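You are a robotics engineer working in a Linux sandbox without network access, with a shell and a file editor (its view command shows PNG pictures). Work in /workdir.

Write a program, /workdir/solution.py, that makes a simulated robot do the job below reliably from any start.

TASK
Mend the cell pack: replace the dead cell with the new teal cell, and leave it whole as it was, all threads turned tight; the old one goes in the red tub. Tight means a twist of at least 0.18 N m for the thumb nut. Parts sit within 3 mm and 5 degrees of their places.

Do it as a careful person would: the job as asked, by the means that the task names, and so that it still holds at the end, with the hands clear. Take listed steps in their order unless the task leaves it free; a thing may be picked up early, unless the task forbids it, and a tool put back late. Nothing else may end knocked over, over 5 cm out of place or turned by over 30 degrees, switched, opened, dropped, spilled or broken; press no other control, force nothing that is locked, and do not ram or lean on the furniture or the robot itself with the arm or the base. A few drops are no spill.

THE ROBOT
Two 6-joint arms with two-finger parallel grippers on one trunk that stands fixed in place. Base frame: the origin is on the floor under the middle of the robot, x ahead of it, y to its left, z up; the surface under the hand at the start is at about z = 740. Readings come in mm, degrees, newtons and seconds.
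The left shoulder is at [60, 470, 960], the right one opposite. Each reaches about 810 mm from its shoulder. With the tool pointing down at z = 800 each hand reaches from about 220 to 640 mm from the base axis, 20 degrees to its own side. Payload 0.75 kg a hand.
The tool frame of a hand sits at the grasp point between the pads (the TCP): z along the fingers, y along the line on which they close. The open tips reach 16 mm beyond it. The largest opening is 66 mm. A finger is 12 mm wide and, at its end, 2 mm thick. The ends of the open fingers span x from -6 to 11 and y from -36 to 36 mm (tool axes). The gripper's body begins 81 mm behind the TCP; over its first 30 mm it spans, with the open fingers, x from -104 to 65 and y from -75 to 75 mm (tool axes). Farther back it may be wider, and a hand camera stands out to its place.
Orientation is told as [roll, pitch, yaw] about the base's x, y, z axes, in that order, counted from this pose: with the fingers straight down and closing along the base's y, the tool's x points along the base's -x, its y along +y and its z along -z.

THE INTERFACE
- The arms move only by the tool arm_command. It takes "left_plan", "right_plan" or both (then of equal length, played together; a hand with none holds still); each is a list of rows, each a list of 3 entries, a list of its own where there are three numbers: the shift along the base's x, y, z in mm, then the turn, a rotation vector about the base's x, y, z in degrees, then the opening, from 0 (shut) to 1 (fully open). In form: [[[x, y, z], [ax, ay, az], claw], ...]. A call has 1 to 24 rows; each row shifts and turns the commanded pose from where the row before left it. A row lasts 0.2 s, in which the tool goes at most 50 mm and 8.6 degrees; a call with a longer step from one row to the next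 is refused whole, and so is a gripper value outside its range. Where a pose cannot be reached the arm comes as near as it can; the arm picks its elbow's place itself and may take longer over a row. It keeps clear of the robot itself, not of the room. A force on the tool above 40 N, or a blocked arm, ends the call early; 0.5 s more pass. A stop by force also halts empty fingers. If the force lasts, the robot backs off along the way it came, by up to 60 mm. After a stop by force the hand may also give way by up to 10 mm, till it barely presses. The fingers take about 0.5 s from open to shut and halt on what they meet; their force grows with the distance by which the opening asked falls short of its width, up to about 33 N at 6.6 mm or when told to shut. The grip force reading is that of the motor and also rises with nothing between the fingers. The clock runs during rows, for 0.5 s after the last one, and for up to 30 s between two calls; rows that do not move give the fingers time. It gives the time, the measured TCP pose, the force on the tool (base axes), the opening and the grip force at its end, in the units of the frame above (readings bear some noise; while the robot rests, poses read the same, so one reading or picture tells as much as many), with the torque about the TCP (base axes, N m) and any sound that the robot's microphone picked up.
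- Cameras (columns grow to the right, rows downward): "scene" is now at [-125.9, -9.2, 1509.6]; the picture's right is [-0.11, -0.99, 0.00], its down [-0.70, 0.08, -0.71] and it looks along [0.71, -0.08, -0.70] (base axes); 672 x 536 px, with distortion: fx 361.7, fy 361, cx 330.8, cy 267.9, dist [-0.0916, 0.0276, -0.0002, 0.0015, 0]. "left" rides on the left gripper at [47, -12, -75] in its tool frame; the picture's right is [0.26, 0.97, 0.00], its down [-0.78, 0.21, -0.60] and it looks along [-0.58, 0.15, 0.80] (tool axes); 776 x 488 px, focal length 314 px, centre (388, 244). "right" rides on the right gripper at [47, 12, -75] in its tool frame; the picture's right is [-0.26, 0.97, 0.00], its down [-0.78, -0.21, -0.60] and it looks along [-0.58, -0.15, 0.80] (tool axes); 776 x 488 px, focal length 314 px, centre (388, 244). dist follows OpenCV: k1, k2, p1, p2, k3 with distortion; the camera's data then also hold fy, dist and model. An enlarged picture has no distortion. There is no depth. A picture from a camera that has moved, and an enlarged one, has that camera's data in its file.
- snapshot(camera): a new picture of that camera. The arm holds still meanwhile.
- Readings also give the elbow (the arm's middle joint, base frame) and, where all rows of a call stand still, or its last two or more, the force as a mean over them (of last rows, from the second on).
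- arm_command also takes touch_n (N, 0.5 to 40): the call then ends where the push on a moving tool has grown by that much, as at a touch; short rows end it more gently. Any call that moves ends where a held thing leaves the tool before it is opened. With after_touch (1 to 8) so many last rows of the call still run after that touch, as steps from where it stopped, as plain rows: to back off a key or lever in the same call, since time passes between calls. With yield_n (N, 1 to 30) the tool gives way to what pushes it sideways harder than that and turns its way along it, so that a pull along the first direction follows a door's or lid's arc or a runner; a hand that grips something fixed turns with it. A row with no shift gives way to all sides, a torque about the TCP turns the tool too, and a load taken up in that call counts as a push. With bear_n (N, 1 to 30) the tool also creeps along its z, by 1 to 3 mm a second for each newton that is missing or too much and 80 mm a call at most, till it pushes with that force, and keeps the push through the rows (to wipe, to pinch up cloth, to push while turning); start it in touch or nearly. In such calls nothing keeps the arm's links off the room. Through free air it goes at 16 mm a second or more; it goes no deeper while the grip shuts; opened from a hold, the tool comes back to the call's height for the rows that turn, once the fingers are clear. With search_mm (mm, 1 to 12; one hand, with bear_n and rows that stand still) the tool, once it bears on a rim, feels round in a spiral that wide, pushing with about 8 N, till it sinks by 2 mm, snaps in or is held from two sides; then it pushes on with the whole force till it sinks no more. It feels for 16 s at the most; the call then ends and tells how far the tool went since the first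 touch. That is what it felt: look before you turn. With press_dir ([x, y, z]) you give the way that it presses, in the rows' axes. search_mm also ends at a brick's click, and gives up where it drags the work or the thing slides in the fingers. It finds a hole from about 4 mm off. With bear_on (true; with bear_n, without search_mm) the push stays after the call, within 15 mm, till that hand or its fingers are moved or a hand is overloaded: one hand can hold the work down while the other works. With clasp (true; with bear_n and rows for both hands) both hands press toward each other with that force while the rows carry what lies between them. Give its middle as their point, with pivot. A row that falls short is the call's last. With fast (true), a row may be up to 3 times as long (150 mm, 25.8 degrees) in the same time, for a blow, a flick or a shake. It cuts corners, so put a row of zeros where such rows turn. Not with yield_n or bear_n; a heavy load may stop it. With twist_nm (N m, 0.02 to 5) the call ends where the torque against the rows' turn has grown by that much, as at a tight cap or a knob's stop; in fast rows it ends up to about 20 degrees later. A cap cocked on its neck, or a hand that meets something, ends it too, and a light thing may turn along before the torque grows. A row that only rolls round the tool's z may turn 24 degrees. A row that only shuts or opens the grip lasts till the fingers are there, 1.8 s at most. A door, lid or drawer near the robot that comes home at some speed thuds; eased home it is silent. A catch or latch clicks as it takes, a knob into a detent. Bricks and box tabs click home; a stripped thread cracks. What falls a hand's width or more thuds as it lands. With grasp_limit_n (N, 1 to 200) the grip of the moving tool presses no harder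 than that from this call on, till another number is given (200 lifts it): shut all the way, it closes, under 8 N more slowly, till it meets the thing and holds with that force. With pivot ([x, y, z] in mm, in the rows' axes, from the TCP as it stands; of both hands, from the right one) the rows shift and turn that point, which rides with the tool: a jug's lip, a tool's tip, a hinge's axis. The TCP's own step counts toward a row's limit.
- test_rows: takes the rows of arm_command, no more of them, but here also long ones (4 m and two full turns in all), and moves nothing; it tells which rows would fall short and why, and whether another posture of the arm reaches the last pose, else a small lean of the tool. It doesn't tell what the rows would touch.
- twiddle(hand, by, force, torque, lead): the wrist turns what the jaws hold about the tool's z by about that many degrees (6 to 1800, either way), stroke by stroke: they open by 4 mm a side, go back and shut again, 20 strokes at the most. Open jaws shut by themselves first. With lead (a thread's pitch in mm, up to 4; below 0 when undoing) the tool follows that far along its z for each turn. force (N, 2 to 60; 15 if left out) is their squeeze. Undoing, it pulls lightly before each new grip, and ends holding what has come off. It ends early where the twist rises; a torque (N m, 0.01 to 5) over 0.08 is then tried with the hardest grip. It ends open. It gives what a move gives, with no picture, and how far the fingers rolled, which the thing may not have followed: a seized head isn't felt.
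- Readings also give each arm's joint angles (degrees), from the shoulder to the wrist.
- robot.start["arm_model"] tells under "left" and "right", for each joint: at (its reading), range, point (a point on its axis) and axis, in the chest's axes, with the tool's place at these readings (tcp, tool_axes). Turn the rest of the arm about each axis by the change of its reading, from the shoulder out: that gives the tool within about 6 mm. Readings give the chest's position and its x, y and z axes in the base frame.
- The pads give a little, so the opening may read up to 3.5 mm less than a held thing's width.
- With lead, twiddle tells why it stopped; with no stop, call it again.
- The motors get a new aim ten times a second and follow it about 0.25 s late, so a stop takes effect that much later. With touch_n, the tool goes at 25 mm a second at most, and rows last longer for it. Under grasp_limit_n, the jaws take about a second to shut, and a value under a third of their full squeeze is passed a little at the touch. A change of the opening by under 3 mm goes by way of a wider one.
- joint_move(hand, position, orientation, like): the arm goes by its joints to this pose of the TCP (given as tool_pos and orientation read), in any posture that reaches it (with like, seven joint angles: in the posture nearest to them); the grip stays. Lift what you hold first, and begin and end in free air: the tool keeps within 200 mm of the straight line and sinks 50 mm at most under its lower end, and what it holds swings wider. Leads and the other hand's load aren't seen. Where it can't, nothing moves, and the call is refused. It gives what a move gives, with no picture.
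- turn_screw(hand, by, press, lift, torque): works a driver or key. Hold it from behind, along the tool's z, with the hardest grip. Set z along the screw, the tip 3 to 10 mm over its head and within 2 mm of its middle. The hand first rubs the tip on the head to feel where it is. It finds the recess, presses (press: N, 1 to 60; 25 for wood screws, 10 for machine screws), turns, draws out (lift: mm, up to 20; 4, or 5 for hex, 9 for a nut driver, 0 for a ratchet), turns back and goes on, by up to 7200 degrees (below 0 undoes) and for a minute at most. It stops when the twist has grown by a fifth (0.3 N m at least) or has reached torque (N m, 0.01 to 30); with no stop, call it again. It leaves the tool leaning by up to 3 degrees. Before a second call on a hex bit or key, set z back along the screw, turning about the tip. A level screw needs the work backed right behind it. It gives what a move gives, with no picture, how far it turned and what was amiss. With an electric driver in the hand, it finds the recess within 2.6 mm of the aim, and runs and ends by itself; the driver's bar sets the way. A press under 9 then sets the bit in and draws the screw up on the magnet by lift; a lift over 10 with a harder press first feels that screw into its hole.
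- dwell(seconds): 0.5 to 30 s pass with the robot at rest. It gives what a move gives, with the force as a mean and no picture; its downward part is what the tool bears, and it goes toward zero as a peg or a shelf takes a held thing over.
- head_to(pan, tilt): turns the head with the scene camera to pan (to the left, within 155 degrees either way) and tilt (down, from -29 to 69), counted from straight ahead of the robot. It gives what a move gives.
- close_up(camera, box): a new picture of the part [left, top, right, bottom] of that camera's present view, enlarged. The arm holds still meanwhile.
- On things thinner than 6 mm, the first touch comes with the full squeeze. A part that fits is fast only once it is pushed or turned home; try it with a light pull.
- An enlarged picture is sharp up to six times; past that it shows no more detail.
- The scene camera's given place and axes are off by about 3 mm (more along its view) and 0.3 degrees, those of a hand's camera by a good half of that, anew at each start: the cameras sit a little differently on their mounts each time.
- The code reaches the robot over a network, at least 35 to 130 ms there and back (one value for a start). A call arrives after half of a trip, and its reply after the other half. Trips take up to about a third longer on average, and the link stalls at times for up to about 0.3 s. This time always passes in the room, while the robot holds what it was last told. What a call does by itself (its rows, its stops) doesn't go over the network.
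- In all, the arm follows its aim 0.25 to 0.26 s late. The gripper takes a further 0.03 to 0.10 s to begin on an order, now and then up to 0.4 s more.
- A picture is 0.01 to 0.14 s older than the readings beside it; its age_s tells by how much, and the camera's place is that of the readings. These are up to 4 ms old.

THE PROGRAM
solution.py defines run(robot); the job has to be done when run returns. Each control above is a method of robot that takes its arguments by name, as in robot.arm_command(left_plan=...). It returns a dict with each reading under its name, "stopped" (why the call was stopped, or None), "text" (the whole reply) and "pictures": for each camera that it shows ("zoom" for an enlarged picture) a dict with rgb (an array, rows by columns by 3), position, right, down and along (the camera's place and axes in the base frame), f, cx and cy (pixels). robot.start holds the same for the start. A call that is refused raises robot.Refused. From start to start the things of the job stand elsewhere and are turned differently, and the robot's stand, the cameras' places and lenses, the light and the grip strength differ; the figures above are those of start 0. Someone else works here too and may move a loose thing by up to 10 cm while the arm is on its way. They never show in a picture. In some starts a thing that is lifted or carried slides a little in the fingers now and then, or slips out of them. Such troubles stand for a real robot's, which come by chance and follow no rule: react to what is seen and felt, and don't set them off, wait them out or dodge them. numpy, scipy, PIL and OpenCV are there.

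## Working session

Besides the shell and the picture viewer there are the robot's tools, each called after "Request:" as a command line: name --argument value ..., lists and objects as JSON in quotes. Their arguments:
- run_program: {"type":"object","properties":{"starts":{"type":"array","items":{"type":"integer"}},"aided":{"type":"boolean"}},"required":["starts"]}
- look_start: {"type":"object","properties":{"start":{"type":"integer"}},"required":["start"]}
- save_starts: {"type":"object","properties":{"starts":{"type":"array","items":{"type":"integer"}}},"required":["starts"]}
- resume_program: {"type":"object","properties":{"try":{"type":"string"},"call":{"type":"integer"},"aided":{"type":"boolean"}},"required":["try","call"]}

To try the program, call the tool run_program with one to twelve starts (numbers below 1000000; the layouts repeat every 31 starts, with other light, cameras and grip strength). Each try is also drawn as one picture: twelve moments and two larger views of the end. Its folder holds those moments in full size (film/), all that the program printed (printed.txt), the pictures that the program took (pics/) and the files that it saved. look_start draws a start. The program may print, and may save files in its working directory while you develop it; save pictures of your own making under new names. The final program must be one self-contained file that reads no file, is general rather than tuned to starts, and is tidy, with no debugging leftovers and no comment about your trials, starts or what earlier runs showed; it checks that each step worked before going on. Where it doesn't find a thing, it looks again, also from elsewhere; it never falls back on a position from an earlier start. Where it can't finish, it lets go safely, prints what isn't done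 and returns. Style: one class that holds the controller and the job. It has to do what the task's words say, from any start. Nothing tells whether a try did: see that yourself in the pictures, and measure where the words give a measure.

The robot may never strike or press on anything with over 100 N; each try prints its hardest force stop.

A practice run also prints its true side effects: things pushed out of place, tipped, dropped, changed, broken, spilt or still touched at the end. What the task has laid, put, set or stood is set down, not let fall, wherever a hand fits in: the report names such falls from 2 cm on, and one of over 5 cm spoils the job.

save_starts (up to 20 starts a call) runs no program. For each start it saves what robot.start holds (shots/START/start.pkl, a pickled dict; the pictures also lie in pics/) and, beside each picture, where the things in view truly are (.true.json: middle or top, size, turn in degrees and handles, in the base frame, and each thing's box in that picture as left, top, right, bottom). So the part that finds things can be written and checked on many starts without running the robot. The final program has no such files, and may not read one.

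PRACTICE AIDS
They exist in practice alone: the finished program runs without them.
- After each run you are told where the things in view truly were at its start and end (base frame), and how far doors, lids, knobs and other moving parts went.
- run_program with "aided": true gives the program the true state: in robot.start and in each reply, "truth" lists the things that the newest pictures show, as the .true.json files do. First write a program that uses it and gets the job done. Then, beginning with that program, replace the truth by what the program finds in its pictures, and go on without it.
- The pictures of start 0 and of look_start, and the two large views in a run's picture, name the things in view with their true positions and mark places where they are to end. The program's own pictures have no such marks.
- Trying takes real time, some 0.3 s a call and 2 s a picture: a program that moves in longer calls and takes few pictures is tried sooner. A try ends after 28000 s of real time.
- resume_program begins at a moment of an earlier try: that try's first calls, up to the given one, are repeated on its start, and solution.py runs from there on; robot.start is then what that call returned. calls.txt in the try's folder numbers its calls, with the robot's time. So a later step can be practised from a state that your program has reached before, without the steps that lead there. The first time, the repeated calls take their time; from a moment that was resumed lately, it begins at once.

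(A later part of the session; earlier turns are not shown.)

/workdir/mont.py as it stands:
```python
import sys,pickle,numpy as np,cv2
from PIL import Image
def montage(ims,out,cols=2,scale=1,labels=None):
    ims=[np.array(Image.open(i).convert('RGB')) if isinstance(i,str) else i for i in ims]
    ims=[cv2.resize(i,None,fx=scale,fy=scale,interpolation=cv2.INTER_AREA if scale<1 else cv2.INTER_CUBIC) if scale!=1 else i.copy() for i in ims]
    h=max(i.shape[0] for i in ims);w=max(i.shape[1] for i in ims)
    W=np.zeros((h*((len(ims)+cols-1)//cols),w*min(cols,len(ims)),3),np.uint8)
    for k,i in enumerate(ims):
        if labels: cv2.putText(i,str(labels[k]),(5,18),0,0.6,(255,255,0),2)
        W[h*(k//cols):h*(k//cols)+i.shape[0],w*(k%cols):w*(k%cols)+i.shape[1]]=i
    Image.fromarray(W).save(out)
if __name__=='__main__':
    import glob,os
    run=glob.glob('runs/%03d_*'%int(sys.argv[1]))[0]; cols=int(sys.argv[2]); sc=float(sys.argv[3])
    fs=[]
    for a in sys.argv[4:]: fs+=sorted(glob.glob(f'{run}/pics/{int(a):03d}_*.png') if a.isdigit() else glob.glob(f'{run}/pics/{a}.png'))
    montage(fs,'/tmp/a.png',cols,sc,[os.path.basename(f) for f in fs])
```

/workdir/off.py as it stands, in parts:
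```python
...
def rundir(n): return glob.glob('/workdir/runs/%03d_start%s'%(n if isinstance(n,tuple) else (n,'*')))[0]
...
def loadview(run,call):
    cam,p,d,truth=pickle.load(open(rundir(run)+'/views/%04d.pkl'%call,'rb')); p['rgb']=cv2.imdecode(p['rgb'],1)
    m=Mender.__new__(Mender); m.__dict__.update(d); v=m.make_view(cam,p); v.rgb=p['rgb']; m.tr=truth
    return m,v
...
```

Request:
run_program --starts '[0,1,2,8,13,14,17,18,22,24,29,30]' --aided true

```text
start 0: the program ran to its end; ended at 9 s after 7 calls; force stops 0; side effects: none; picture: runs/019_start0/film.png
truly, at the start (base frame, mm): cell pack base middle [522.0, 136.0, 794.0], turned -93.0 degrees; teal cell middle [526.0, 201.0, 785.0], turned -93.0 degrees; teal cell middle [524.0, 175.0, 785.0], turned -93.0 degrees; teal cell middle [523.0, 149.0, 785.0], turned -93.0 degrees; teal cell middle [671.0, -154.0, 772.0], turned 57.0 degrees; teal cell middle [520.0, 97.0, 785.0], turned -93.0 degrees; teal cell middle [518.0, 71.0, 785.0], turned -93.0 degrees; cell spacer middle [522.0, 136.0, 805.0], turned -93.0 degrees; charge board middle [521.0, 136.0, 823.0], turned -93.0 degrees; pack cover middle [522.0, 136.0, 832.0], turned -93.0 degrees; thumb nut middle [528.0, 231.0, 844.0], turned -93.0 degrees; thumb nut middle [516.0, 40.0, 844.0], turned -93.0 degrees; dead cell middle [521.0, 123.0, 785.0], turned -93.0 degrees; red tub top [531.0, -73.0, 744.0], turned -9.0 degrees; reject tub middle [531.0, -73.0, 757.0], turned -9.0 degrees; turbine casing middle [412.0, 425.0, 762.0], turned 180.0 degrees
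truly, at the end (base frame, mm): cell pack base middle [522.0, 136.0, 794.0], turned -93.0 degrees; teal cell middle [526.0, 201.0, 785.0], turned -93.0 degrees; teal cell middle [524.0, 175.0, 785.0], turned -93.0 degrees; teal cell middle [523.0, 149.0, 785.0], turned -93.0 degrees; teal cell middle [671.0, -154.0, 772.0], turned 57.0 degrees; teal cell middle [520.0, 97.0, 785.0], turned -93.0 degrees; teal cell middle [518.0, 71.0, 785.0], turned -93.0 degrees; cell spacer middle [522.0, 136.0, 805.0], turned -93.0 degrees; charge board middle [521.0, 136.0, 823.0], turned -93.0 degrees; pack cover middle [522.0, 136.0, 832.0], turned -93.0 degrees; thumb nut middle [528.0, 231.0, 844.0], turned -93.0 degrees; thumb nut middle [516.0, 40.0, 844.0], turned -93.0 degrees; dead cell middle [521.0, 123.0, 785.0], turned -93.0 degrees; red tub top [531.0, -73.0, 744.0], turned -9.0 degrees; spacer ring middle [387.0, 532.0, 760.0], turned -90.0 degrees; spacer ring middle [445.0, 532.0, 760.0], turned -90.0 degrees

start 1: the program ran to its end; ended at 9 s after 7 calls; force stops 0; side effects: none; picture: runs/019_start1/film.png
truly, at the start (base frame, mm): cell pack base middle [591.0, 226.0, 794.0], turned -75.0 degrees; teal cell middle [574.0, 289.0, 785.0], turned -75.0 degrees; teal cell middle [580.0, 264.0, 785.0], turned -75.0 degrees; teal cell middle [587.0, 239.0, 785.0], turned -75.0 degrees; teal cell middle [515.0, -68.0, 772.0], turned -140.0 degrees; teal cell middle [601.0, 188.0, 785.0], turned -75.0 degrees; teal cell middle [608.0, 163.0, 785.0], turned -75.0 degrees; cell spacer middle [591.0, 226.0, 805.0], turned -75.0 degrees; charge board middle [590.0, 226.0, 823.0], turned -75.0 degrees; pack cover middle [591.0,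 226.0, 832.0], turned -75.0 degrees; thumb nut middle [565.0, 319.0, 844.0], turned -75.0 degrees; thumb nut middle [616.0, 134.0, 844.0], turned -75.0 degrees; dead cell middle [594.0, 214.0, 785.0], turned -75.0 degrees; red tub top [432.0, -28.0, 744.0], turned -90.0 degrees; reject tub middle [432.0, -28.0, 757.0], turned -90.0 degrees; cell holder middle [587.0, -28.0, 750.0], turned -90.0 degrees
truly, at the end (base frame, mm): cell pack base middle [591.0, 226.0, 794.0], turned -75.0 degrees; teal cell middle [574.0, 289.0, 785.0], turned -75.0 degrees; teal cell middle [580.0, 264.0, 785.0], turned -75.0 degrees; teal cell middle [587.0, 239.0, 785.0], turned -75.0 degrees; teal cell middle [515.0, -68.0, 772.0], turned -140.0 degrees; teal cell middle [601.0, 188.0, 785.0], turned -75.0 degrees; teal cell middle [608.0, 163.0, 785.0], turned -75.0 degrees; cell spacer middle [591.0, 226.0, 805.0], turned -75.0 degrees; charge board middle [590.0, 226.0, 823.0], turned -75.0 degrees; pack cover middle [591.0, 226.0, 832.0], turned -75.0 degrees; thumb nut middle [565.0, 319.0, 844.0], turned -75.0 degrees; thumb nut middle [616.0, 134.0, 844.0], turned -75.0 degrees; dead cell middle [594.0, 214.0, 785.0], turned -75.0 degrees; red tub top [432.0, -28.0, 744.0], turned -90.0 degrees; turbine casing middle [412.0, 625.0, 762.0], turned -180.0 degrees; spacer ring middle [387.0, 732.0, 760.0], turned -90.0 degrees

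start 2: the program ran to its end; ended at 8 s after 7 calls; force stops 0; side effects: none; picture: runs/019_start2/film.png
truly, at the start (base frame, mm): cell pack base middle [491.0, 88.0, 794.0], turned -110.0 degrees; teal cell middle [514.0, 149.0, 785.0], turned -110.0 degrees; teal cell middle [505.0, 124.0, 785.0], turned -110.0 degrees; teal cell middle [496.0, 100.0, 785.0], turned -110.0 degrees; teal cell middle [570.0, -81.0, 781.0], turned -5.0 degrees; teal cell middle [478.0, 51.0, 785.0], turned -110.0 degrees; teal cell middle [468.0, 27.0, 785.0], turned -110.0 degrees; cell spacer middle [491.0, 88.0, 805.0], turned -110.0 degrees; charge board middle [491.0, 88.0, 823.0], turned -110.0 degrees; pack cover middle [491.0, 88.0, 832.0], turned -110.0 degrees; thumb nut middle [525.0, 178.0, 844.0], turned -110.0 degrees; thumb nut middle [458.0, -2.0, 844.0], turned -110.0 degrees; dead cell middle [487.0, 75.0, 785.0], turned -110.0 degrees; red tub top [382.0, -128.0, 744.0], turned -90.0 degrees; reject tub middle [382.0, -128.0, 757.0], turned -90.0 degrees; cell holder middle [576.0, -135.0, 750.0], turned -91.0 degrees
truly, at the end (base frame, mm): cell pack base middle [491.0, 88.0, 794.0], turned -110.0 degrees; teal cell middle [514.0, 149.0, 785.0], turned -110.0 degrees; teal cell middle [505.0, 124.0, 785.0], turned -110.0 degrees; teal cell middle [496.0, 100.0, 785.0], turned -110.0 degrees; teal cell middle [570.0, -81.0, 781.0], turned -5.0 degrees; teal cell middle [478.0, 51.0, 785.0], turned -110.0 degrees; teal cell middle [468.0, 27.0, 785.0], turned -110.0 degrees; cell spacer middle [491.0, 88.0, 805.0], turned -110.0 degrees; charge board middle [491.0, 88.0, 823.0], turned -110.0 degrees; pack cover middle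 [491.0, 88.0, 832.0], turned -110.0 degrees; thumb nut middle [525.0, 178.0, 844.0], turned -110.0 degrees; thumb nut middle [458.0, -2.0, 844.0], turned -110.0 degrees; dead cell middle [487.0, 75.0, 785.0], turned -110.0 degrees; red tub top [382.0, -128.0, 744.0], turned -90.0 degrees; turbine casing middle [362.0, 525.0, 762.0], turned -180.0 degrees; spacer ring middle [337.0, 632.0, 760.0], turned -90.0 degrees

start 8: the program ran to its end; ended at 8 s after 7 calls; force stops 0; side effects: none; picture: runs/019_start8/film.png
truly, at the start (base frame, mm): cell pack base middle [497.0, 155.0, 794.0], turned -76.0 degrees; teal cell middle [481.0, 218.0, 785.0], turned -76.0 degrees; teal cell middle [487.0, 193.0, 785.0], turned -76.0 degrees; teal cell middle [494.0, 168.0, 785.0], turned -76.0 degrees; teal cell middle [593.0, -54.0, 772.0], turned -11.0 degrees; teal cell middle [506.0, 118.0, 785.0], turned -76.0 degrees; teal cell middle [513.0, 92.0, 785.0], turned -76.0 degrees; cell spacer middle [497.0, 155.0, 805.0], turned -76.0 degrees; charge board middle [496.0, 155.0, 823.0], turned -76.0 degrees; pack cover middle [497.0, 155.0, 832.0], turned -76.0 degrees; thumb nut middle [473.0, 248.0, 844.0], turned -76.0 degrees; thumb nut middle [520.0, 62.0, 844.0], turned -76.0 degrees; dead cell middle [500.0, 143.0, 785.0], turned -76.0 degrees; red tub top [382.0, -78.0, 744.0], turned -90.0 degrees; reject tub middle [382.0, -78.0, 757.0], turned -90.0 degrees; cell holder middle [537.0, -78.0, 750.0], turned -90.0 degrees
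truly, at the end (base frame, mm): cell pack base middle [497.0, 155.0, 794.0], turned -76.0 degrees; teal cell middle [481.0, 218.0, 785.0], turned -76.0 degrees; teal cell middle [487.0, 193.0, 785.0], turned -76.0 degrees; teal cell middle [494.0, 168.0, 785.0], turned -76.0 degrees; teal cell middle [593.0, -54.0, 772.0], turned -11.0 degrees; teal cell middle [506.0, 118.0, 785.0], turned -76.0 degrees; teal cell middle [513.0, 92.0, 785.0], turned -76.0 degrees; cell spacer middle [497.0, 155.0, 805.0], turned -76.0 degrees; charge board middle [496.0, 155.0, 823.0], turned -76.0 degrees; pack cover middle [497.0, 155.0, 832.0], turned -76.0 degrees; thumb nut middle [473.0, 248.0, 844.0], turned -76.0 degrees; thumb nut middle [520.0, 62.0, 844.0], turned -76.0 degrees; dead cell middle [500.0, 143.0, 785.0], turned -76.0 degrees; red tub top [382.0, -78.0, 744.0], turned -90.0 degrees; turbine casing middle [362.0, 575.0, 762.0], turned 180.0 degrees; spacer ring middle [337.0, 682.0, 760.0], turned -90.0 degrees

start 13: the program ran to its end; ended at 8 s after 7 calls; force stops 0; side effects: none; picture: runs/019_start13/film.png
truly, at the start (base frame, mm): cell pack base middle [526.0, 211.0, 794.0], turned -68.0 degrees; teal cell middle [501.0, 271.0, 785.0], turned -68.0 degrees; teal cell middle [511.0, 247.0, 785.0], turned -68.0 degrees; teal cell middle [521.0, 223.0, 785.0], turned -68.0 degrees; teal cell middle [580.0, 24.0, 772.0], turned 15.0 degrees; teal cell middle [540.0, 175.0, 785.0], turned -68.0 degrees; teal cell middle [550.0, 150.0, 785.0], turned -68.0 degrees; cell spacer middle [526.0, 211.0, 805.0], turned -68.0 degrees; charge board middle [525.0, 210.0, 823.0], turned -68.0 degrees; pack cover middle [526.0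, 211.0, 832.0], turned -68.0 degrees; thumb nut middle [489.0, 299.0, 844.0], turned -68.0 degrees; thumb nut middle [562.0, 122.0, 844.0], turned -68.0 degrees; dead cell middle [531.0, 199.0, 785.0], turned -68.0 degrees; red tub top [447.0, -20.0, 744.0], turned 59.0 degrees; reject tub middle [447.0, -20.0, 757.0], turned 59.0 degrees; cell holder middle [587.0, -128.0, 750.0], turned -90.0 degrees
truly, at the end (base frame, mm): cell pack base middle [526.0, 211.0, 794.0], turned -68.0 degrees; teal cell middle [501.0, 271.0, 785.0], turned -68.0 degrees; teal cell middle [511.0, 247.0, 785.0], turned -68.0 degrees; teal cell middle [521.0, 223.0, 785.0], turned -68.0 degrees; teal cell middle [580.0, 24.0, 772.0], turned 15.0 degrees; teal cell middle [540.0, 175.0, 785.0], turned -68.0 degrees; teal cell middle [550.0, 150.0, 785.0], turned -68.0 degrees; cell spacer middle [526.0, 211.0, 805.0], turned -68.0 degrees; charge board middle [525.0, 210.0, 823.0], turned -68.0 degrees; pack cover middle [526.0, 211.0, 832.0], turned -68.0 degrees; thumb nut middle [489.0, 299.0, 844.0], turned -68.0 degrees; thumb nut middle [562.0, 122.0, 844.0], turned -68.0 degrees; dead cell middle [531.0, 199.0, 785.0], turned -68.0 degrees; red tub top [447.0, -20.0, 744.0], turned 59.0 degrees; spacer ring middle [387.0, 632.0, 760.0], turned -90.0 degrees; turbine casing middle [412.0, 525.0, 762.0], turned 180.0 degrees

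start 14: the program ran to its end; ended at 8 s after 7 calls; force stops 0; side effects: none; picture: runs/019_start14/film.png
truly, at the start (base frame, mm): cell pack base middle [442.0, 135.0, 794.0], turned -95.0 degrees; teal cell middle [448.0, 200.0, 785.0], turned -95.0 degrees; teal cell middle [445.0, 174.0, 785.0], turned -95.0 degrees; teal cell middle [443.0, 148.0, 785.0], turned -95.0 degrees; teal cell middle [527.0, -71.0, 772.0], turned -83.0 degrees; teal cell middle [438.0, 96.0, 785.0], turned -95.0 degrees; teal cell middle [436.0, 70.0, 785.0], turned -95.0 degrees; cell spacer middle [442.0, 135.0, 805.0], turned -95.0 degrees; charge board middle [441.0, 135.0, 823.0], turned -95.0 degrees; pack cover middle [442.0, 135.0, 832.0], turned -95.0 degrees; thumb nut middle [451.0, 231.0, 844.0], turned -95.0 degrees; thumb nut middle [433.0, 40.0, 844.0], turned -95.0 degrees; dead cell middle [441.0, 122.0, 785.0], turned -95.0 degrees; red tub top [382.0, -178.0, 744.0], turned -90.0 degrees; reject tub middle [382.0, -178.0, 757.0], turned -90.0 degrees; turbine casing middle [362.0, 475.0, 762.0], turned 180.0 degrees
truly, at the end (base frame, mm): cell pack base middle [442.0, 135.0, 794.0], turned -95.0 degrees; teal cell middle [448.0, 200.0, 785.0], turned -95.0 degrees; teal cell middle [445.0, 174.0, 785.0], turned -95.0 degrees; teal cell middle [443.0, 148.0, 785.0], turned -95.0 degrees; teal cell middle [527.0, -71.0, 772.0], turned -83.0 degrees; teal cell middle [438.0, 96.0, 785.0], turned -95.0 degrees; teal cell middle [436.0, 70.0, 785.0], turned -95.0 degrees; cell spacer middle [442.0, 135.0, 805.0], turned -95.0 degrees; charge board middle [441.0, 135.0, 823.0], turned -95.0 degrees; pack cover middle [442.0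, 135.0, 832.0], turned -95.0 degrees; thumb nut middle [451.0, 231.0, 844.0], turned -95.0 degrees; thumb nut middle [433.0, 40.0, 844.0], turned -95.0 degrees; dead cell middle [441.0, 122.0, 785.0], turned -95.0 degrees; red tub top [382.0, -178.0, 744.0], turned -90.0 degrees; spacer ring middle [337.0, 582.0, 760.0], turned -90.0 degrees; turbine casing middle [362.0, 475.0, 762.0], turned 180.0 degrees

start 17: the program ran to its end; ended at 9 s after 7 calls; force stops 0; side effects: none; picture: runs/019_start17/film.png
truly, at the start (base frame, mm): cell pack base middle [455.0, 97.0, 794.0], turned -117.0 degrees; teal cell middle [485.0, 154.0, 785.0], turned -117.0 degrees; teal cell middle [473.0, 131.0, 785.0], turned -117.0 degrees; teal cell middle [461.0, 108.0, 785.0], turned -117.0 degrees; teal cell middle [622.0, 148.0, 772.0], turned -23.0 degrees; teal cell middle [437.0, 62.0, 785.0], turned -117.0 degrees; teal cell middle [425.0, 39.0, 785.0], turned -117.0 degrees; cell spacer middle [455.0, 97.0, 805.0], turned -117.0 degrees; charge board middle [455.0, 97.0, 823.0], turned -117.0 degrees; pack cover middle [455.0, 97.0, 832.0], turned -117.0 degrees; thumb nut middle [499.0, 182.0, 844.0], turned -117.0 degrees; thumb nut middle [411.0, 11.0, 844.0], turned -117.0 degrees; dead cell middle [449.0, 85.0, 785.0], turned -117.0 degrees; red tub top [382.0, -128.0, 744.0], turned -90.0 degrees; reject tub middle [382.0, -128.0, 757.0], turned -90.0 degrees; cell holder middle [537.0, -128.0, 750.0], turned -90.0 degrees
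truly, at the end (base frame, mm): cell pack base middle [455.0, 97.0, 794.0], turned -117.0 degrees; teal cell middle [485.0, 154.0, 785.0], turned -117.0 degrees; teal cell middle [473.0, 131.0, 785.0], turned -117.0 degrees; teal cell middle [461.0, 108.0, 785.0], turned -117.0 degrees; teal cell middle [622.0, 148.0, 772.0], turned -23.0 degrees; teal cell middle [437.0, 62.0, 785.0], turned -117.0 degrees; teal cell middle [425.0, 39.0, 785.0], turned -117.0 degrees; cell spacer middle [455.0, 97.0, 805.0], turned -117.0 degrees; charge board middle [455.0, 97.0, 823.0], turned -117.0 degrees; pack cover middle [455.0, 97.0, 832.0], turned -117.0 degrees; thumb nut middle [499.0, 182.0, 844.0], turned -117.0 degrees; thumb nut middle [411.0, 11.0, 844.0], turned -117.0 degrees; dead cell middle [449.0, 85.0, 785.0], turned -117.0 degrees; red tub top [382.0, -128.0, 744.0], turned -90.0 degrees; spacer ring middle [337.0, 632.0, 760.0], turned -90.0 degrees; turbine casing middle [362.0, 525.0, 762.0], turned 180.0 degrees

start 18: the program ran to its end; ended at 9 s after 7 calls; force stops 0; side effects: none; picture: runs/019_start18/film.png
truly, at the start (base frame, mm): cell pack base middle [560.0, 164.0, 794.0], turned -124.0 degrees; teal cell middle [596.0, 217.0, 785.0], turned -124.0 degrees; teal cell middle [582.0, 196.0, 785.0], turned -124.0 degrees; teal cell middle [567.0, 174.0, 785.0], turned -124.0 degrees; teal cell middle [694.0, -73.0, 772.0], turned -179.0 degrees; teal cell middle [538.0, 131.0, 785.0], turned -124.0 degrees; teal cell middle [523.0, 110.0, 785.0], turned -124.0 degrees; cell spacer middle [560.0, 164.0, 805.0], turned -124.0 degrees; charge board middle [559.0, 164.0, 823.0], turned -124.0 degrees; pack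 cover middle [560.0, 164.0, 832.0], turned -124.0 degrees; thumb nut middle [613.0, 243.0, 844.0], turned -124.0 degrees; thumb nut middle [506.0, 84.0, 844.0], turned -124.0 degrees; dead cell middle [552.0, 153.0, 785.0], turned -124.0 degrees; red tub top [510.0, -36.0, 744.0], turned 10.0 degrees; reject tub middle [510.0, -36.0, 757.0], turned 10.0 degrees
truly, at the end (base frame, mm): cell pack base middle [560.0, 164.0, 794.0], turned -124.0 degrees; teal cell middle [596.0, 217.0, 785.0], turned -124.0 degrees; teal cell middle [582.0, 196.0, 785.0], turned -124.0 degrees; teal cell middle [567.0, 174.0, 785.0], turned -124.0 degrees; teal cell middle [694.0, -73.0, 772.0], turned -179.0 degrees; teal cell middle [538.0, 131.0, 785.0], turned -124.0 degrees; teal cell middle [523.0, 110.0, 785.0], turned -124.0 degrees; cell spacer middle [560.0, 164.0, 805.0], turned -124.0 degrees; charge board middle [559.0, 164.0, 823.0], turned -124.0 degrees; pack cover middle [560.0, 164.0, 832.0], turned -124.0 degrees; thumb nut middle [613.0, 243.0, 844.0], turned -124.0 degrees; thumb nut middle [506.0, 84.0, 844.0], turned -124.0 degrees; dead cell middle [552.0, 153.0, 785.0], turned -124.0 degrees; red tub top [510.0, -36.0, 744.0], turned 10.0 degrees; spacer ring middle [437.0, 582.0, 760.0], turned -90.0 degrees; turbine casing middle [462.0, 475.0, 762.0], turned 180.0 degrees

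start 22: the program ran to its end; ended at 8 s after 7 calls; force stops 0; side effects: none; picture: runs/019_start22/film.png
truly, at the start (base frame, mm): cell pack base middle [535.0, 234.0, 794.0], turned -128.0 degrees; teal cell middle [575.0, 285.0, 785.0], turned -128.0 degrees; teal cell middle [559.0, 265.0, 785.0], turned -128.0 degrees; teal cell middle [543.0, 244.0, 785.0], turned -128.0 degrees; teal cell middle [630.0, -12.0, 781.0], turned 113.0 degrees; teal cell middle [511.0, 203.0, 785.0], turned -128.0 degrees; teal cell middle [495.0, 183.0, 785.0], turned -128.0 degrees; cell spacer middle [535.0, 234.0, 805.0], turned -128.0 degrees; charge board middle [534.0, 234.0, 823.0], turned -128.0 degrees; pack cover middle [535.0, 234.0, 832.0], turned -128.0 degrees; thumb nut middle [594.0, 310.0, 844.0], turned -128.0 degrees; thumb nut middle [476.0, 158.0, 844.0], turned -128.0 degrees; dead cell middle [527.0, 224.0, 785.0], turned -128.0 degrees; red tub top [482.0, -78.0, 744.0], turned -90.0 degrees; reject tub middle [482.0, -78.0, 757.0], turned -90.0 degrees; turbine casing middle [462.0, 575.0, 762.0], turned -180.0 degrees
truly, at the end (base frame, mm): cell pack base middle [535.0, 234.0, 794.0], turned -128.0 degrees; teal cell middle [575.0, 285.0, 785.0], turned -128.0 degrees; teal cell middle [559.0, 265.0, 785.0], turned -128.0 degrees; teal cell middle [543.0, 244.0, 785.0], turned -128.0 degrees; teal cell middle [630.0, -12.0, 781.0], turned 113.0 degrees; teal cell middle [511.0, 203.0, 785.0], turned -128.0 degrees; teal cell middle [495.0, 183.0, 785.0], turned -128.0 degrees; cell spacer middle [535.0, 234.0, 805.0], turned -128.0 degrees; charge board middle [534.0, 234.0, 823.0], turned -128.0 degrees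; pack cover middle [535.0, 234.0, 832.0], turned -128.0 degrees; thumb nut middle [594.0, 310.0, 844.0], turned -128.0 degrees; thumb nut middle [476.0, 158.0, 844.0], turned -128.0 degrees; dead cell middle [527.0, 224.0, 785.0], turned -128.0 degrees; red tub top [482.0, -78.0, 744.0], turned -90.0 degrees; turbine casing middle [462.0, 575.0, 762.0], turned -180.0 degrees; spacer ring middle [437.0, 682.0, 760.0], turned -90.0 degrees

start 24: the program ran to its end; ended at 7 s after 7 calls; force stops 0; side effects: none; picture: runs/019_start24/film.png
truly, at the start (base frame, mm): cell pack base middle [557.0, 221.0, 794.0], turned -52.0 degrees; teal cell middle [517.0, 272.0, 785.0], turned -52.0 degrees; teal cell middle [533.0, 251.0, 785.0], turned -52.0 degrees; teal cell middle [549.0, 231.0, 785.0], turned -52.0 degrees; teal cell middle [516.0, -143.0, 772.0], turned -173.0 degrees; teal cell middle [581.0, 190.0, 785.0], turned -52.0 degrees; teal cell middle [597.0, 169.0, 785.0], turned -52.0 degrees; cell spacer middle [557.0, 221.0, 805.0], turned -52.0 degrees; charge board middle [557.0, 220.0, 823.0], turned -52.0 degrees; pack cover middle [557.0, 221.0, 832.0], turned -52.0 degrees; thumb nut middle [498.0, 296.0, 844.0], turned -52.0 degrees; thumb nut middle [616.0, 145.0, 844.0], turned -52.0 degrees; dead cell middle [565.0, 210.0, 785.0], turned -52.0 degrees; red tub top [432.0, -78.0, 744.0], turned -90.0 degrees; reject tub middle [432.0, -78.0, 757.0], turned -90.0 degrees; cell holder middle [587.0, -78.0, 750.0], turned -90.0 degrees
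truly, at the end (base frame, mm): cell pack base middle [557.0, 221.0, 794.0], turned -52.0 degrees; teal cell middle [517.0, 272.0, 785.0], turned -52.0 degrees; teal cell middle [533.0, 251.0, 785.0], turned -52.0 degrees; teal cell middle [549.0, 231.0, 785.0], turned -52.0 degrees; teal cell middle [516.0, -143.0, 772.0], turned -173.0 degrees; teal cell middle [581.0, 190.0, 785.0], turned -52.0 degrees; teal cell middle [597.0, 169.0, 785.0], turned -52.0 degrees; cell spacer middle [557.0, 221.0, 805.0], turned -52.0 degrees; charge board middle [557.0, 220.0, 823.0], turned -52.0 degrees; pack cover middle [557.0, 221.0, 832.0], turned -52.0 degrees; thumb nut middle [498.0, 296.0, 844.0], turned -52.0 degrees; thumb nut middle [616.0, 145.0, 844.0], turned -52.0 degrees; dead cell middle [565.0, 210.0, 785.0], turned -52.0 degrees; red tub top [432.0, -78.0, 744.0], turned -90.0 degrees; turbine casing middle [412.0, 575.0, 762.0], turned 180.0 degrees; spacer ring middle [387.0, 682.0, 760.0], turned -90.0 degrees

start 29: the program ran to its end; ended at 9 s after 7 calls; force stops 0; side effects: none; picture: runs/019_start29/film.png
truly, at the start (base frame, mm): cell pack base middle [421.0, 50.0, 794.0], turned -57.0 degrees; teal cell middle [386.0, 104.0, 785.0], turned -57.0 degrees; teal cell middle [400.0, 83.0, 785.0], turned -57.0 degrees; teal cell middle [414.0, 61.0, 785.0], turned -57.0 degrees; teal cell middle [531.0, -105.0, 772.0], turned 59.0 degrees; teal cell middle [442.0, 17.0, 785.0], turned -57.0 degrees; teal cell middle [456.0, -5.0, 785.0], turned -57.0 degrees; cell spacer middle [421.0, 50.0, 805.0], turned -57.0 degrees; charge board middle [421.0, 49.0, 823.0], turned -57.0 degrees; pack cover middle [421.0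, 50.0, 832.0], turned -57.0 degrees; thumb nut middle [369.0, 130.0, 844.0], turned -57.0 degrees; thumb nut middle [473.0, -31.0, 844.0], turned -57.0 degrees; dead cell middle [428.0, 39.0, 785.0], turned -57.0 degrees; red tub top [382.0, -228.0, 744.0], turned -90.0 degrees; reject tub middle [382.0, -228.0, 757.0], turned -90.0 degrees; cell holder middle [537.0, -228.0, 750.0], turned -90.0 degrees
truly, at the end (base frame, mm): cell pack base middle [421.0, 50.0, 794.0], turned -57.0 degrees; teal cell middle [386.0, 104.0, 785.0], turned -57.0 degrees; teal cell middle [400.0, 83.0, 785.0], turned -57.0 degrees; teal cell middle [414.0, 61.0, 785.0], turned -57.0 degrees; teal cell middle [531.0, -105.0, 772.0], turned 59.0 degrees; teal cell middle [442.0, 17.0, 785.0], turned -57.0 degrees; teal cell middle [456.0, -5.0, 785.0], turned -57.0 degrees; cell spacer middle [421.0, 50.0, 805.0], turned -57.0 degrees; charge board middle [421.0, 49.0, 823.0], turned -57.0 degrees; pack cover middle [421.0, 50.0, 832.0], turned -57.0 degrees; thumb nut middle [369.0, 130.0, 844.0], turned -57.0 degrees; thumb nut middle [473.0, -31.0, 844.0], turned -57.0 degrees; dead cell middle [428.0, 39.0, 785.0], turned -57.0 degrees; red tub top [382.0, -228.0, 744.0], turned -90.0 degrees; spacer ring middle [337.0, 532.0, 760.0], turned -90.0 degrees; spacer ring middle [395.0, 532.0, 760.0], turned -90.0 degrees

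start 30: the program ran to its end; ended at 8 s after 7 calls; force stops 0; side effects: none; picture: runs/019_start30/film.png
truly, at the start (base frame, mm): cell pack base middle [510.0, 278.0, 794.0], turned -150.0 degrees; teal cell middle [566.0, 310.0, 785.0], turned -150.0 degrees; teal cell middle [544.0, 297.0, 785.0], turned -150.0 degrees; teal cell middle [525.0, 146.0, 772.0], turned -39.0 degrees; teal cell middle [454.0, 245.0, 785.0], turned -150.0 degrees; cell spacer middle [510.0, 278.0, 805.0], turned -150.0 degrees; charge board middle [510.0, 278.0, 823.0], turned -150.0 degrees; pack cover middle [510.0, 278.0, 832.0], turned -150.0 degrees; thumb nut middle [593.0, 326.0, 844.0], turned -150.0 degrees; thumb nut middle [427.0, 230.0, 844.0], turned -150.0 degrees; red tub top [382.0, -28.0, 744.0], turned -90.0 degrees; reject tub middle [382.0, -28.0, 757.0], turned -90.0 degrees; turbine casing middle [362.0, 625.0, 762.0], turned 180.0 degrees; cell holder middle [537.0, -28.0, 750.0], turned -90.0 degrees; turbine cover middle [527.0, 615.0, 751.0], turned 0.0 degrees; spacer ring middle [337.0, 732.0, 760.0], turned -90.0 degrees
truly, at the end (base frame, mm): cell pack base middle [510.0, 278.0, 794.0], turned -150.0 degrees; teal cell middle [566.0, 310.0, 785.0], turned -150.0 degrees; teal cell middle [544.0, 297.0, 785.0], turned -150.0 degrees; teal cell middle [525.0, 146.0, 772.0], turned -39.0 degrees; teal cell middle [454.0, 245.0, 785.0], turned -150.0 degrees; cell spacer middle [510.0, 278.0, 805.0], turned -150.0 degrees; charge board middle [510.0, 278.0, 823.0], turned -150.0 degrees; pack cover middle [510.0, 278.0, 832.0], turned -150.0 degrees; thumb nut middle [593.0, 326.0, 844.0], turned -150.0 degrees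; thumb nut middle [427.0, 230.0, 844.0], turned -150.0 degrees; red tub top [382.0, -28.0, 744.0], turned -90.0 degrees; turbine casing middle [362.0, 625.0, 762.0], turned 180.0 degrees; spacer ring middle [337.0, 732.0, 760.0], turned -90.0 degrees; processor cooler middle [477.0, -495.0, 757.0], turned -90.0 degrees; spacer ring middle [395.0, 732.0, 760.0], turned -90.0 degrees; spacer ring middle [453.0, 732.0, 760.0], turned -90.0 degrees
```

```bash
cd /workdir; ls runs/019_start0/views; cat > t11.py <<'EOF'
from off import *
S=[0,1,2,8,13,14,17,18,22,24,29,30]
def views(s): return sorted(int(f[-8:-4]) for f in glob.glob(rundir((19,s))+'/views/*.pkl'))
if __name__=='__main__': montage([loadview((19,s),views(s)[1])[1].rgb[60:480] for s in S],'/tmp/a.png',3,.9,S)
EOF
python3 t11.py
```

```text
0004.pkl
0005.pkl
0006.pkl
0007.pkl
```

```bash
cd /workdir && ls && wc -l src/*.py && cat src/a_geom.py src/b_models.py
```

```text
005_start12.pk
006_start5.pk
__pycache__
ba.py
build.sh
exp.py
exp0.py
fit6.pkl
kin0.py
lg
lib0.py
lib1.py
mask5.npy
mont.py
off.py
pics
plot.py
runs
shots
solution.py
src
start0
summ.py
summ2.py
t1.py
t10.py
t11.py
t2.py
t3.py
t4.py
t5.py
t6.py
t7.py
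t8.py
t9.py
vis0.py
   80 src/a_geom.py
   74 src/b_models.py
  214 src/c_vision.py
  203 src/d_state.py
  139 src/e_move.py
   90 src/x_dev.py
  800 total
"""Mend the cell pack: swap its dead cell for the new one and screw it shut again.

The arms' readings are degrees off, so all fine work goes by sight: the outlines of simple
solid models are fitted to the pictures, and one Kalman filter holds the errors of both arms
and all cameras together with the poses of the parts.
Lengths are in mm and angles in degrees; a pose is a 4 x 4 matrix.
"""
import itertools
from types import SimpleNamespace

import cv2
import numpy as np
from numpy.linalg import inv, norm
from scipy.spatial.transform import Rotation

TABLE = 740.0
HANDS = ("left", "right")
JOINTS = [0, 1, 3, 4, 5, 6]                              # the readings that belong to real joints
SLACK = np.array([0.18, 0.15, 0.48, 0.12, 0.2, 0.2])     # by so much a joint trails its command
SCATTER = np.array([0.1, 0.15, 0.2, 0.12, 0.15, 0.15])   # and by so much it stops at random
DRIFT = np.array([0.3, 0.3, 0.3, 0.1, 0.1, 0.1])         # what the calibration leaves unexplained
FIT_FLOOR = [0.1, 0.1, 0.1, 0.05, 0.05, 0.05]            # no fit is trusted further than this
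SPAN = 66.0                                              # the jaws' largest opening
TIP = 16.0                                               # the fingertips, beyond the TCP
PAD = 2.6                                                # the fingers' middle, along the tool's x


# ---------------------------------------------------------------- poses

def pose(shift=(0, 0, 0), turn=(0, 0, 0)):
    """The pose with this shift and this rotation vector."""
    result = np.eye(4)
    result[:3, :3] = cv2.Rodrigues(np.radians(np.asarray(turn, float)))[0]
    result[:3, 3] = shift
    return result


def nudge(six):
    return pose(six[:3], six[3:])


def yawed(angle, shift=(0, 0, 0)):
    return pose(shift, (0, 0, angle))


def gap(to, start):
    """The shift and the rotation vector that lead from one pose to another, in outer axes."""
    turn = Rotation.from_matrix(to[:3, :3] @ start[:3, :3].T).as_rotvec(degrees=True)
    return np.concatenate([to[:3, 3] - start[:3, 3], turn])


def own_gap(to, start):
    """The same in the axes of the starting pose."""
    return gap(inv(start) @ to, np.eye(4))


def apply(frame, points):
    return np.asarray(points, float) @ frame[:3, :3].T + frame[:3, 3]


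def raised(frame, height):
    return pose((0, 0, height)) @ frame


def heading(vector):
    return np.degrees(np.arctan2(vector[1], vector[0]))


def tilt(frame):
    return np.degrees(np.arccos(np.clip(frame[2, 2], -1, 1)))


def wrap(angle):
    return (angle + 180) % 360 - 180


def tool_at(point, yaw, lean=0):
    """The tool pointing down at a point, its fingers leaning toward the heading `yaw`."""
    return yawed(yaw, point) @ pose(turn=(0, 180 - lean, 0))


# ---------------------------------------------------------------- the parts' shapes
# A solid is a row: round or not, lowest corner, highest corner, colour. A part's origin is the
# middle of its underside; the pack's x runs along the cells and its label lies toward -y.

COLOUR = dict(table=(165, 155, 135), plate=(88, 90, 102), tray=(58, 58, 64), label=(185, 160, 40),
              black=(42, 42, 44), steel=(135, 135, 135), teal=(30, 125, 120), brown=(85, 50, 30),
              white=(175, 170, 162), brass=(140, 105, 35), blue=(40, 52, 95), orange=(190, 95, 35),
              slot=(115, 60, 30), nut=(50, 50, 54), hole=(15, 15, 15), red=(140, 50, 48),
              wall=(95, 32, 28), stud=(95, 95, 100), vague=(0, 0, 0))
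POSTS = (-96.0, 96.0)
SOCKETS = (-65.0, -39.0, -13.0, 13.0, 39.0, 65.0)
STUD_TOP = 108.0


def block(colour, half_x, half_y, low, high, x=0.0, y=0.0):
    return (0, x - half_x, y - half_y, low, x + half_x, y + half_y, high) + COLOUR[colour]


def drum(colour, radius, low, high, x=0.0):
    return (1, x - radius, -radius, low, x + radius, radius, high) + COLOUR[colour]


def base_shape():
    solids = [block("vague", 117, 41, 0, 5), block("plate", 115.8, 40, 5, 8.4),
              block("plate", 115.1, 39.3, 5, 9.1), block("tray", 84.8, 15.5, 9.1, 13.1),
              block("label", 42, 7.65, 9.1, 9.2, y=-28.85)]
    for x in POSTS:
        solids += [drum("vague", 7, 9.1, 52, x), drum("white", 8, 52, 78, x), drum("vague", 4, 78, 78.05, x),
                   block("white", 6, 4.5, 52.5, 62, 0.86 * x),
                   drum("stud", 2.95, 78, 105, x), drum("vague", 3, 105, STUD_TOP, x)]
    for x in SOCKETS:
        solids += [drum("black", 12.3, 13.1, 25.1, x), drum("white", 13.6, 52.5, 62, x),
                   drum("vague", 10, 62, 62.05, x)]
    return np.array(solids)


def cell_shape(colour):
    return np.array([drum(colour, 9, 0, 62.9), drum(colour, 8.1, 0, 64.1),
                     drum("white", 6.45, 64.1, 64.2), drum("vague", 5.2, 64.2, 65)])


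def board_shape():
    return np.array([drum("brass", 7.9, 0, 10, x) for x in POSTS]
                    + [drum("vague", 3.8, 10, 10.05, x) for x in POSTS]
                    + [block("blue", 87, 14, 2.9, 4.3), block("vague", 90, 7, 1, 2.9)]
                    + [block("steel", 6.3, 7, 4.3, 9.8, x, -8) for x in (22, 52)])


def cover_shape():
    return np.array([drum("orange", 10.8, 0, 9, x) for x in POSTS]
                    + [block("orange", 87.3, 17, 0.9, 7.75), block("orange", 86.5, 16.2, 0.1, 8.55)]
                    + [block("slot", 1.5, 10, 8.55, 8.6, 9 * i) for i in range(-7, 8)])


def nut_shape():
    return np.array([drum("nut", 6, 0, 4), drum("nut", 12.7, 4, 14.4), drum("hole", 3.15, 14.4, 14.45)])


def tub_shape():
    solids = [block("red", 61, 51, 0, 4)]
    for side, (colour, low, high) in itertools.product((-1, 1), (("wall", 0, 33.8), ("red", 33.8, 33.9))):
        solids += [block(colour, 62, 2, low, high, y=50 * side), block(colour, 2, 52, low, high, 60 * side)]
    return np.array(solids)


# A finger, with y counted from its gripping edge: its straight outlines, and two hulls round it.
FINGER_LINES = np.array([[(7.97, 2.95, 14), (13.25, 14.4, -12)], [(-2.81, 0.1, 14), (-18.69, 4.57, -30)],
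                         [(6.5, -0.04, 16), (-1, -0.08, 16)]])
FINGER_HULLS = [np.array([(7.6, 0, 16), (7.6, 2.1, 16), (-2.1, 0, 16), (19, 5.5, -38.5), (18.6, 26, -38.5),
                          (-33, 8.5, -70), (-33, 24, -70), (20, 7, -70), (20, 24, -70)]),
                np.array([(x, y, z) for y in (6, 24.5)
                          for x, z in ((19, -38.5), (26.5, -45), (29, -51), (27, -57), (21, -62))])]
```

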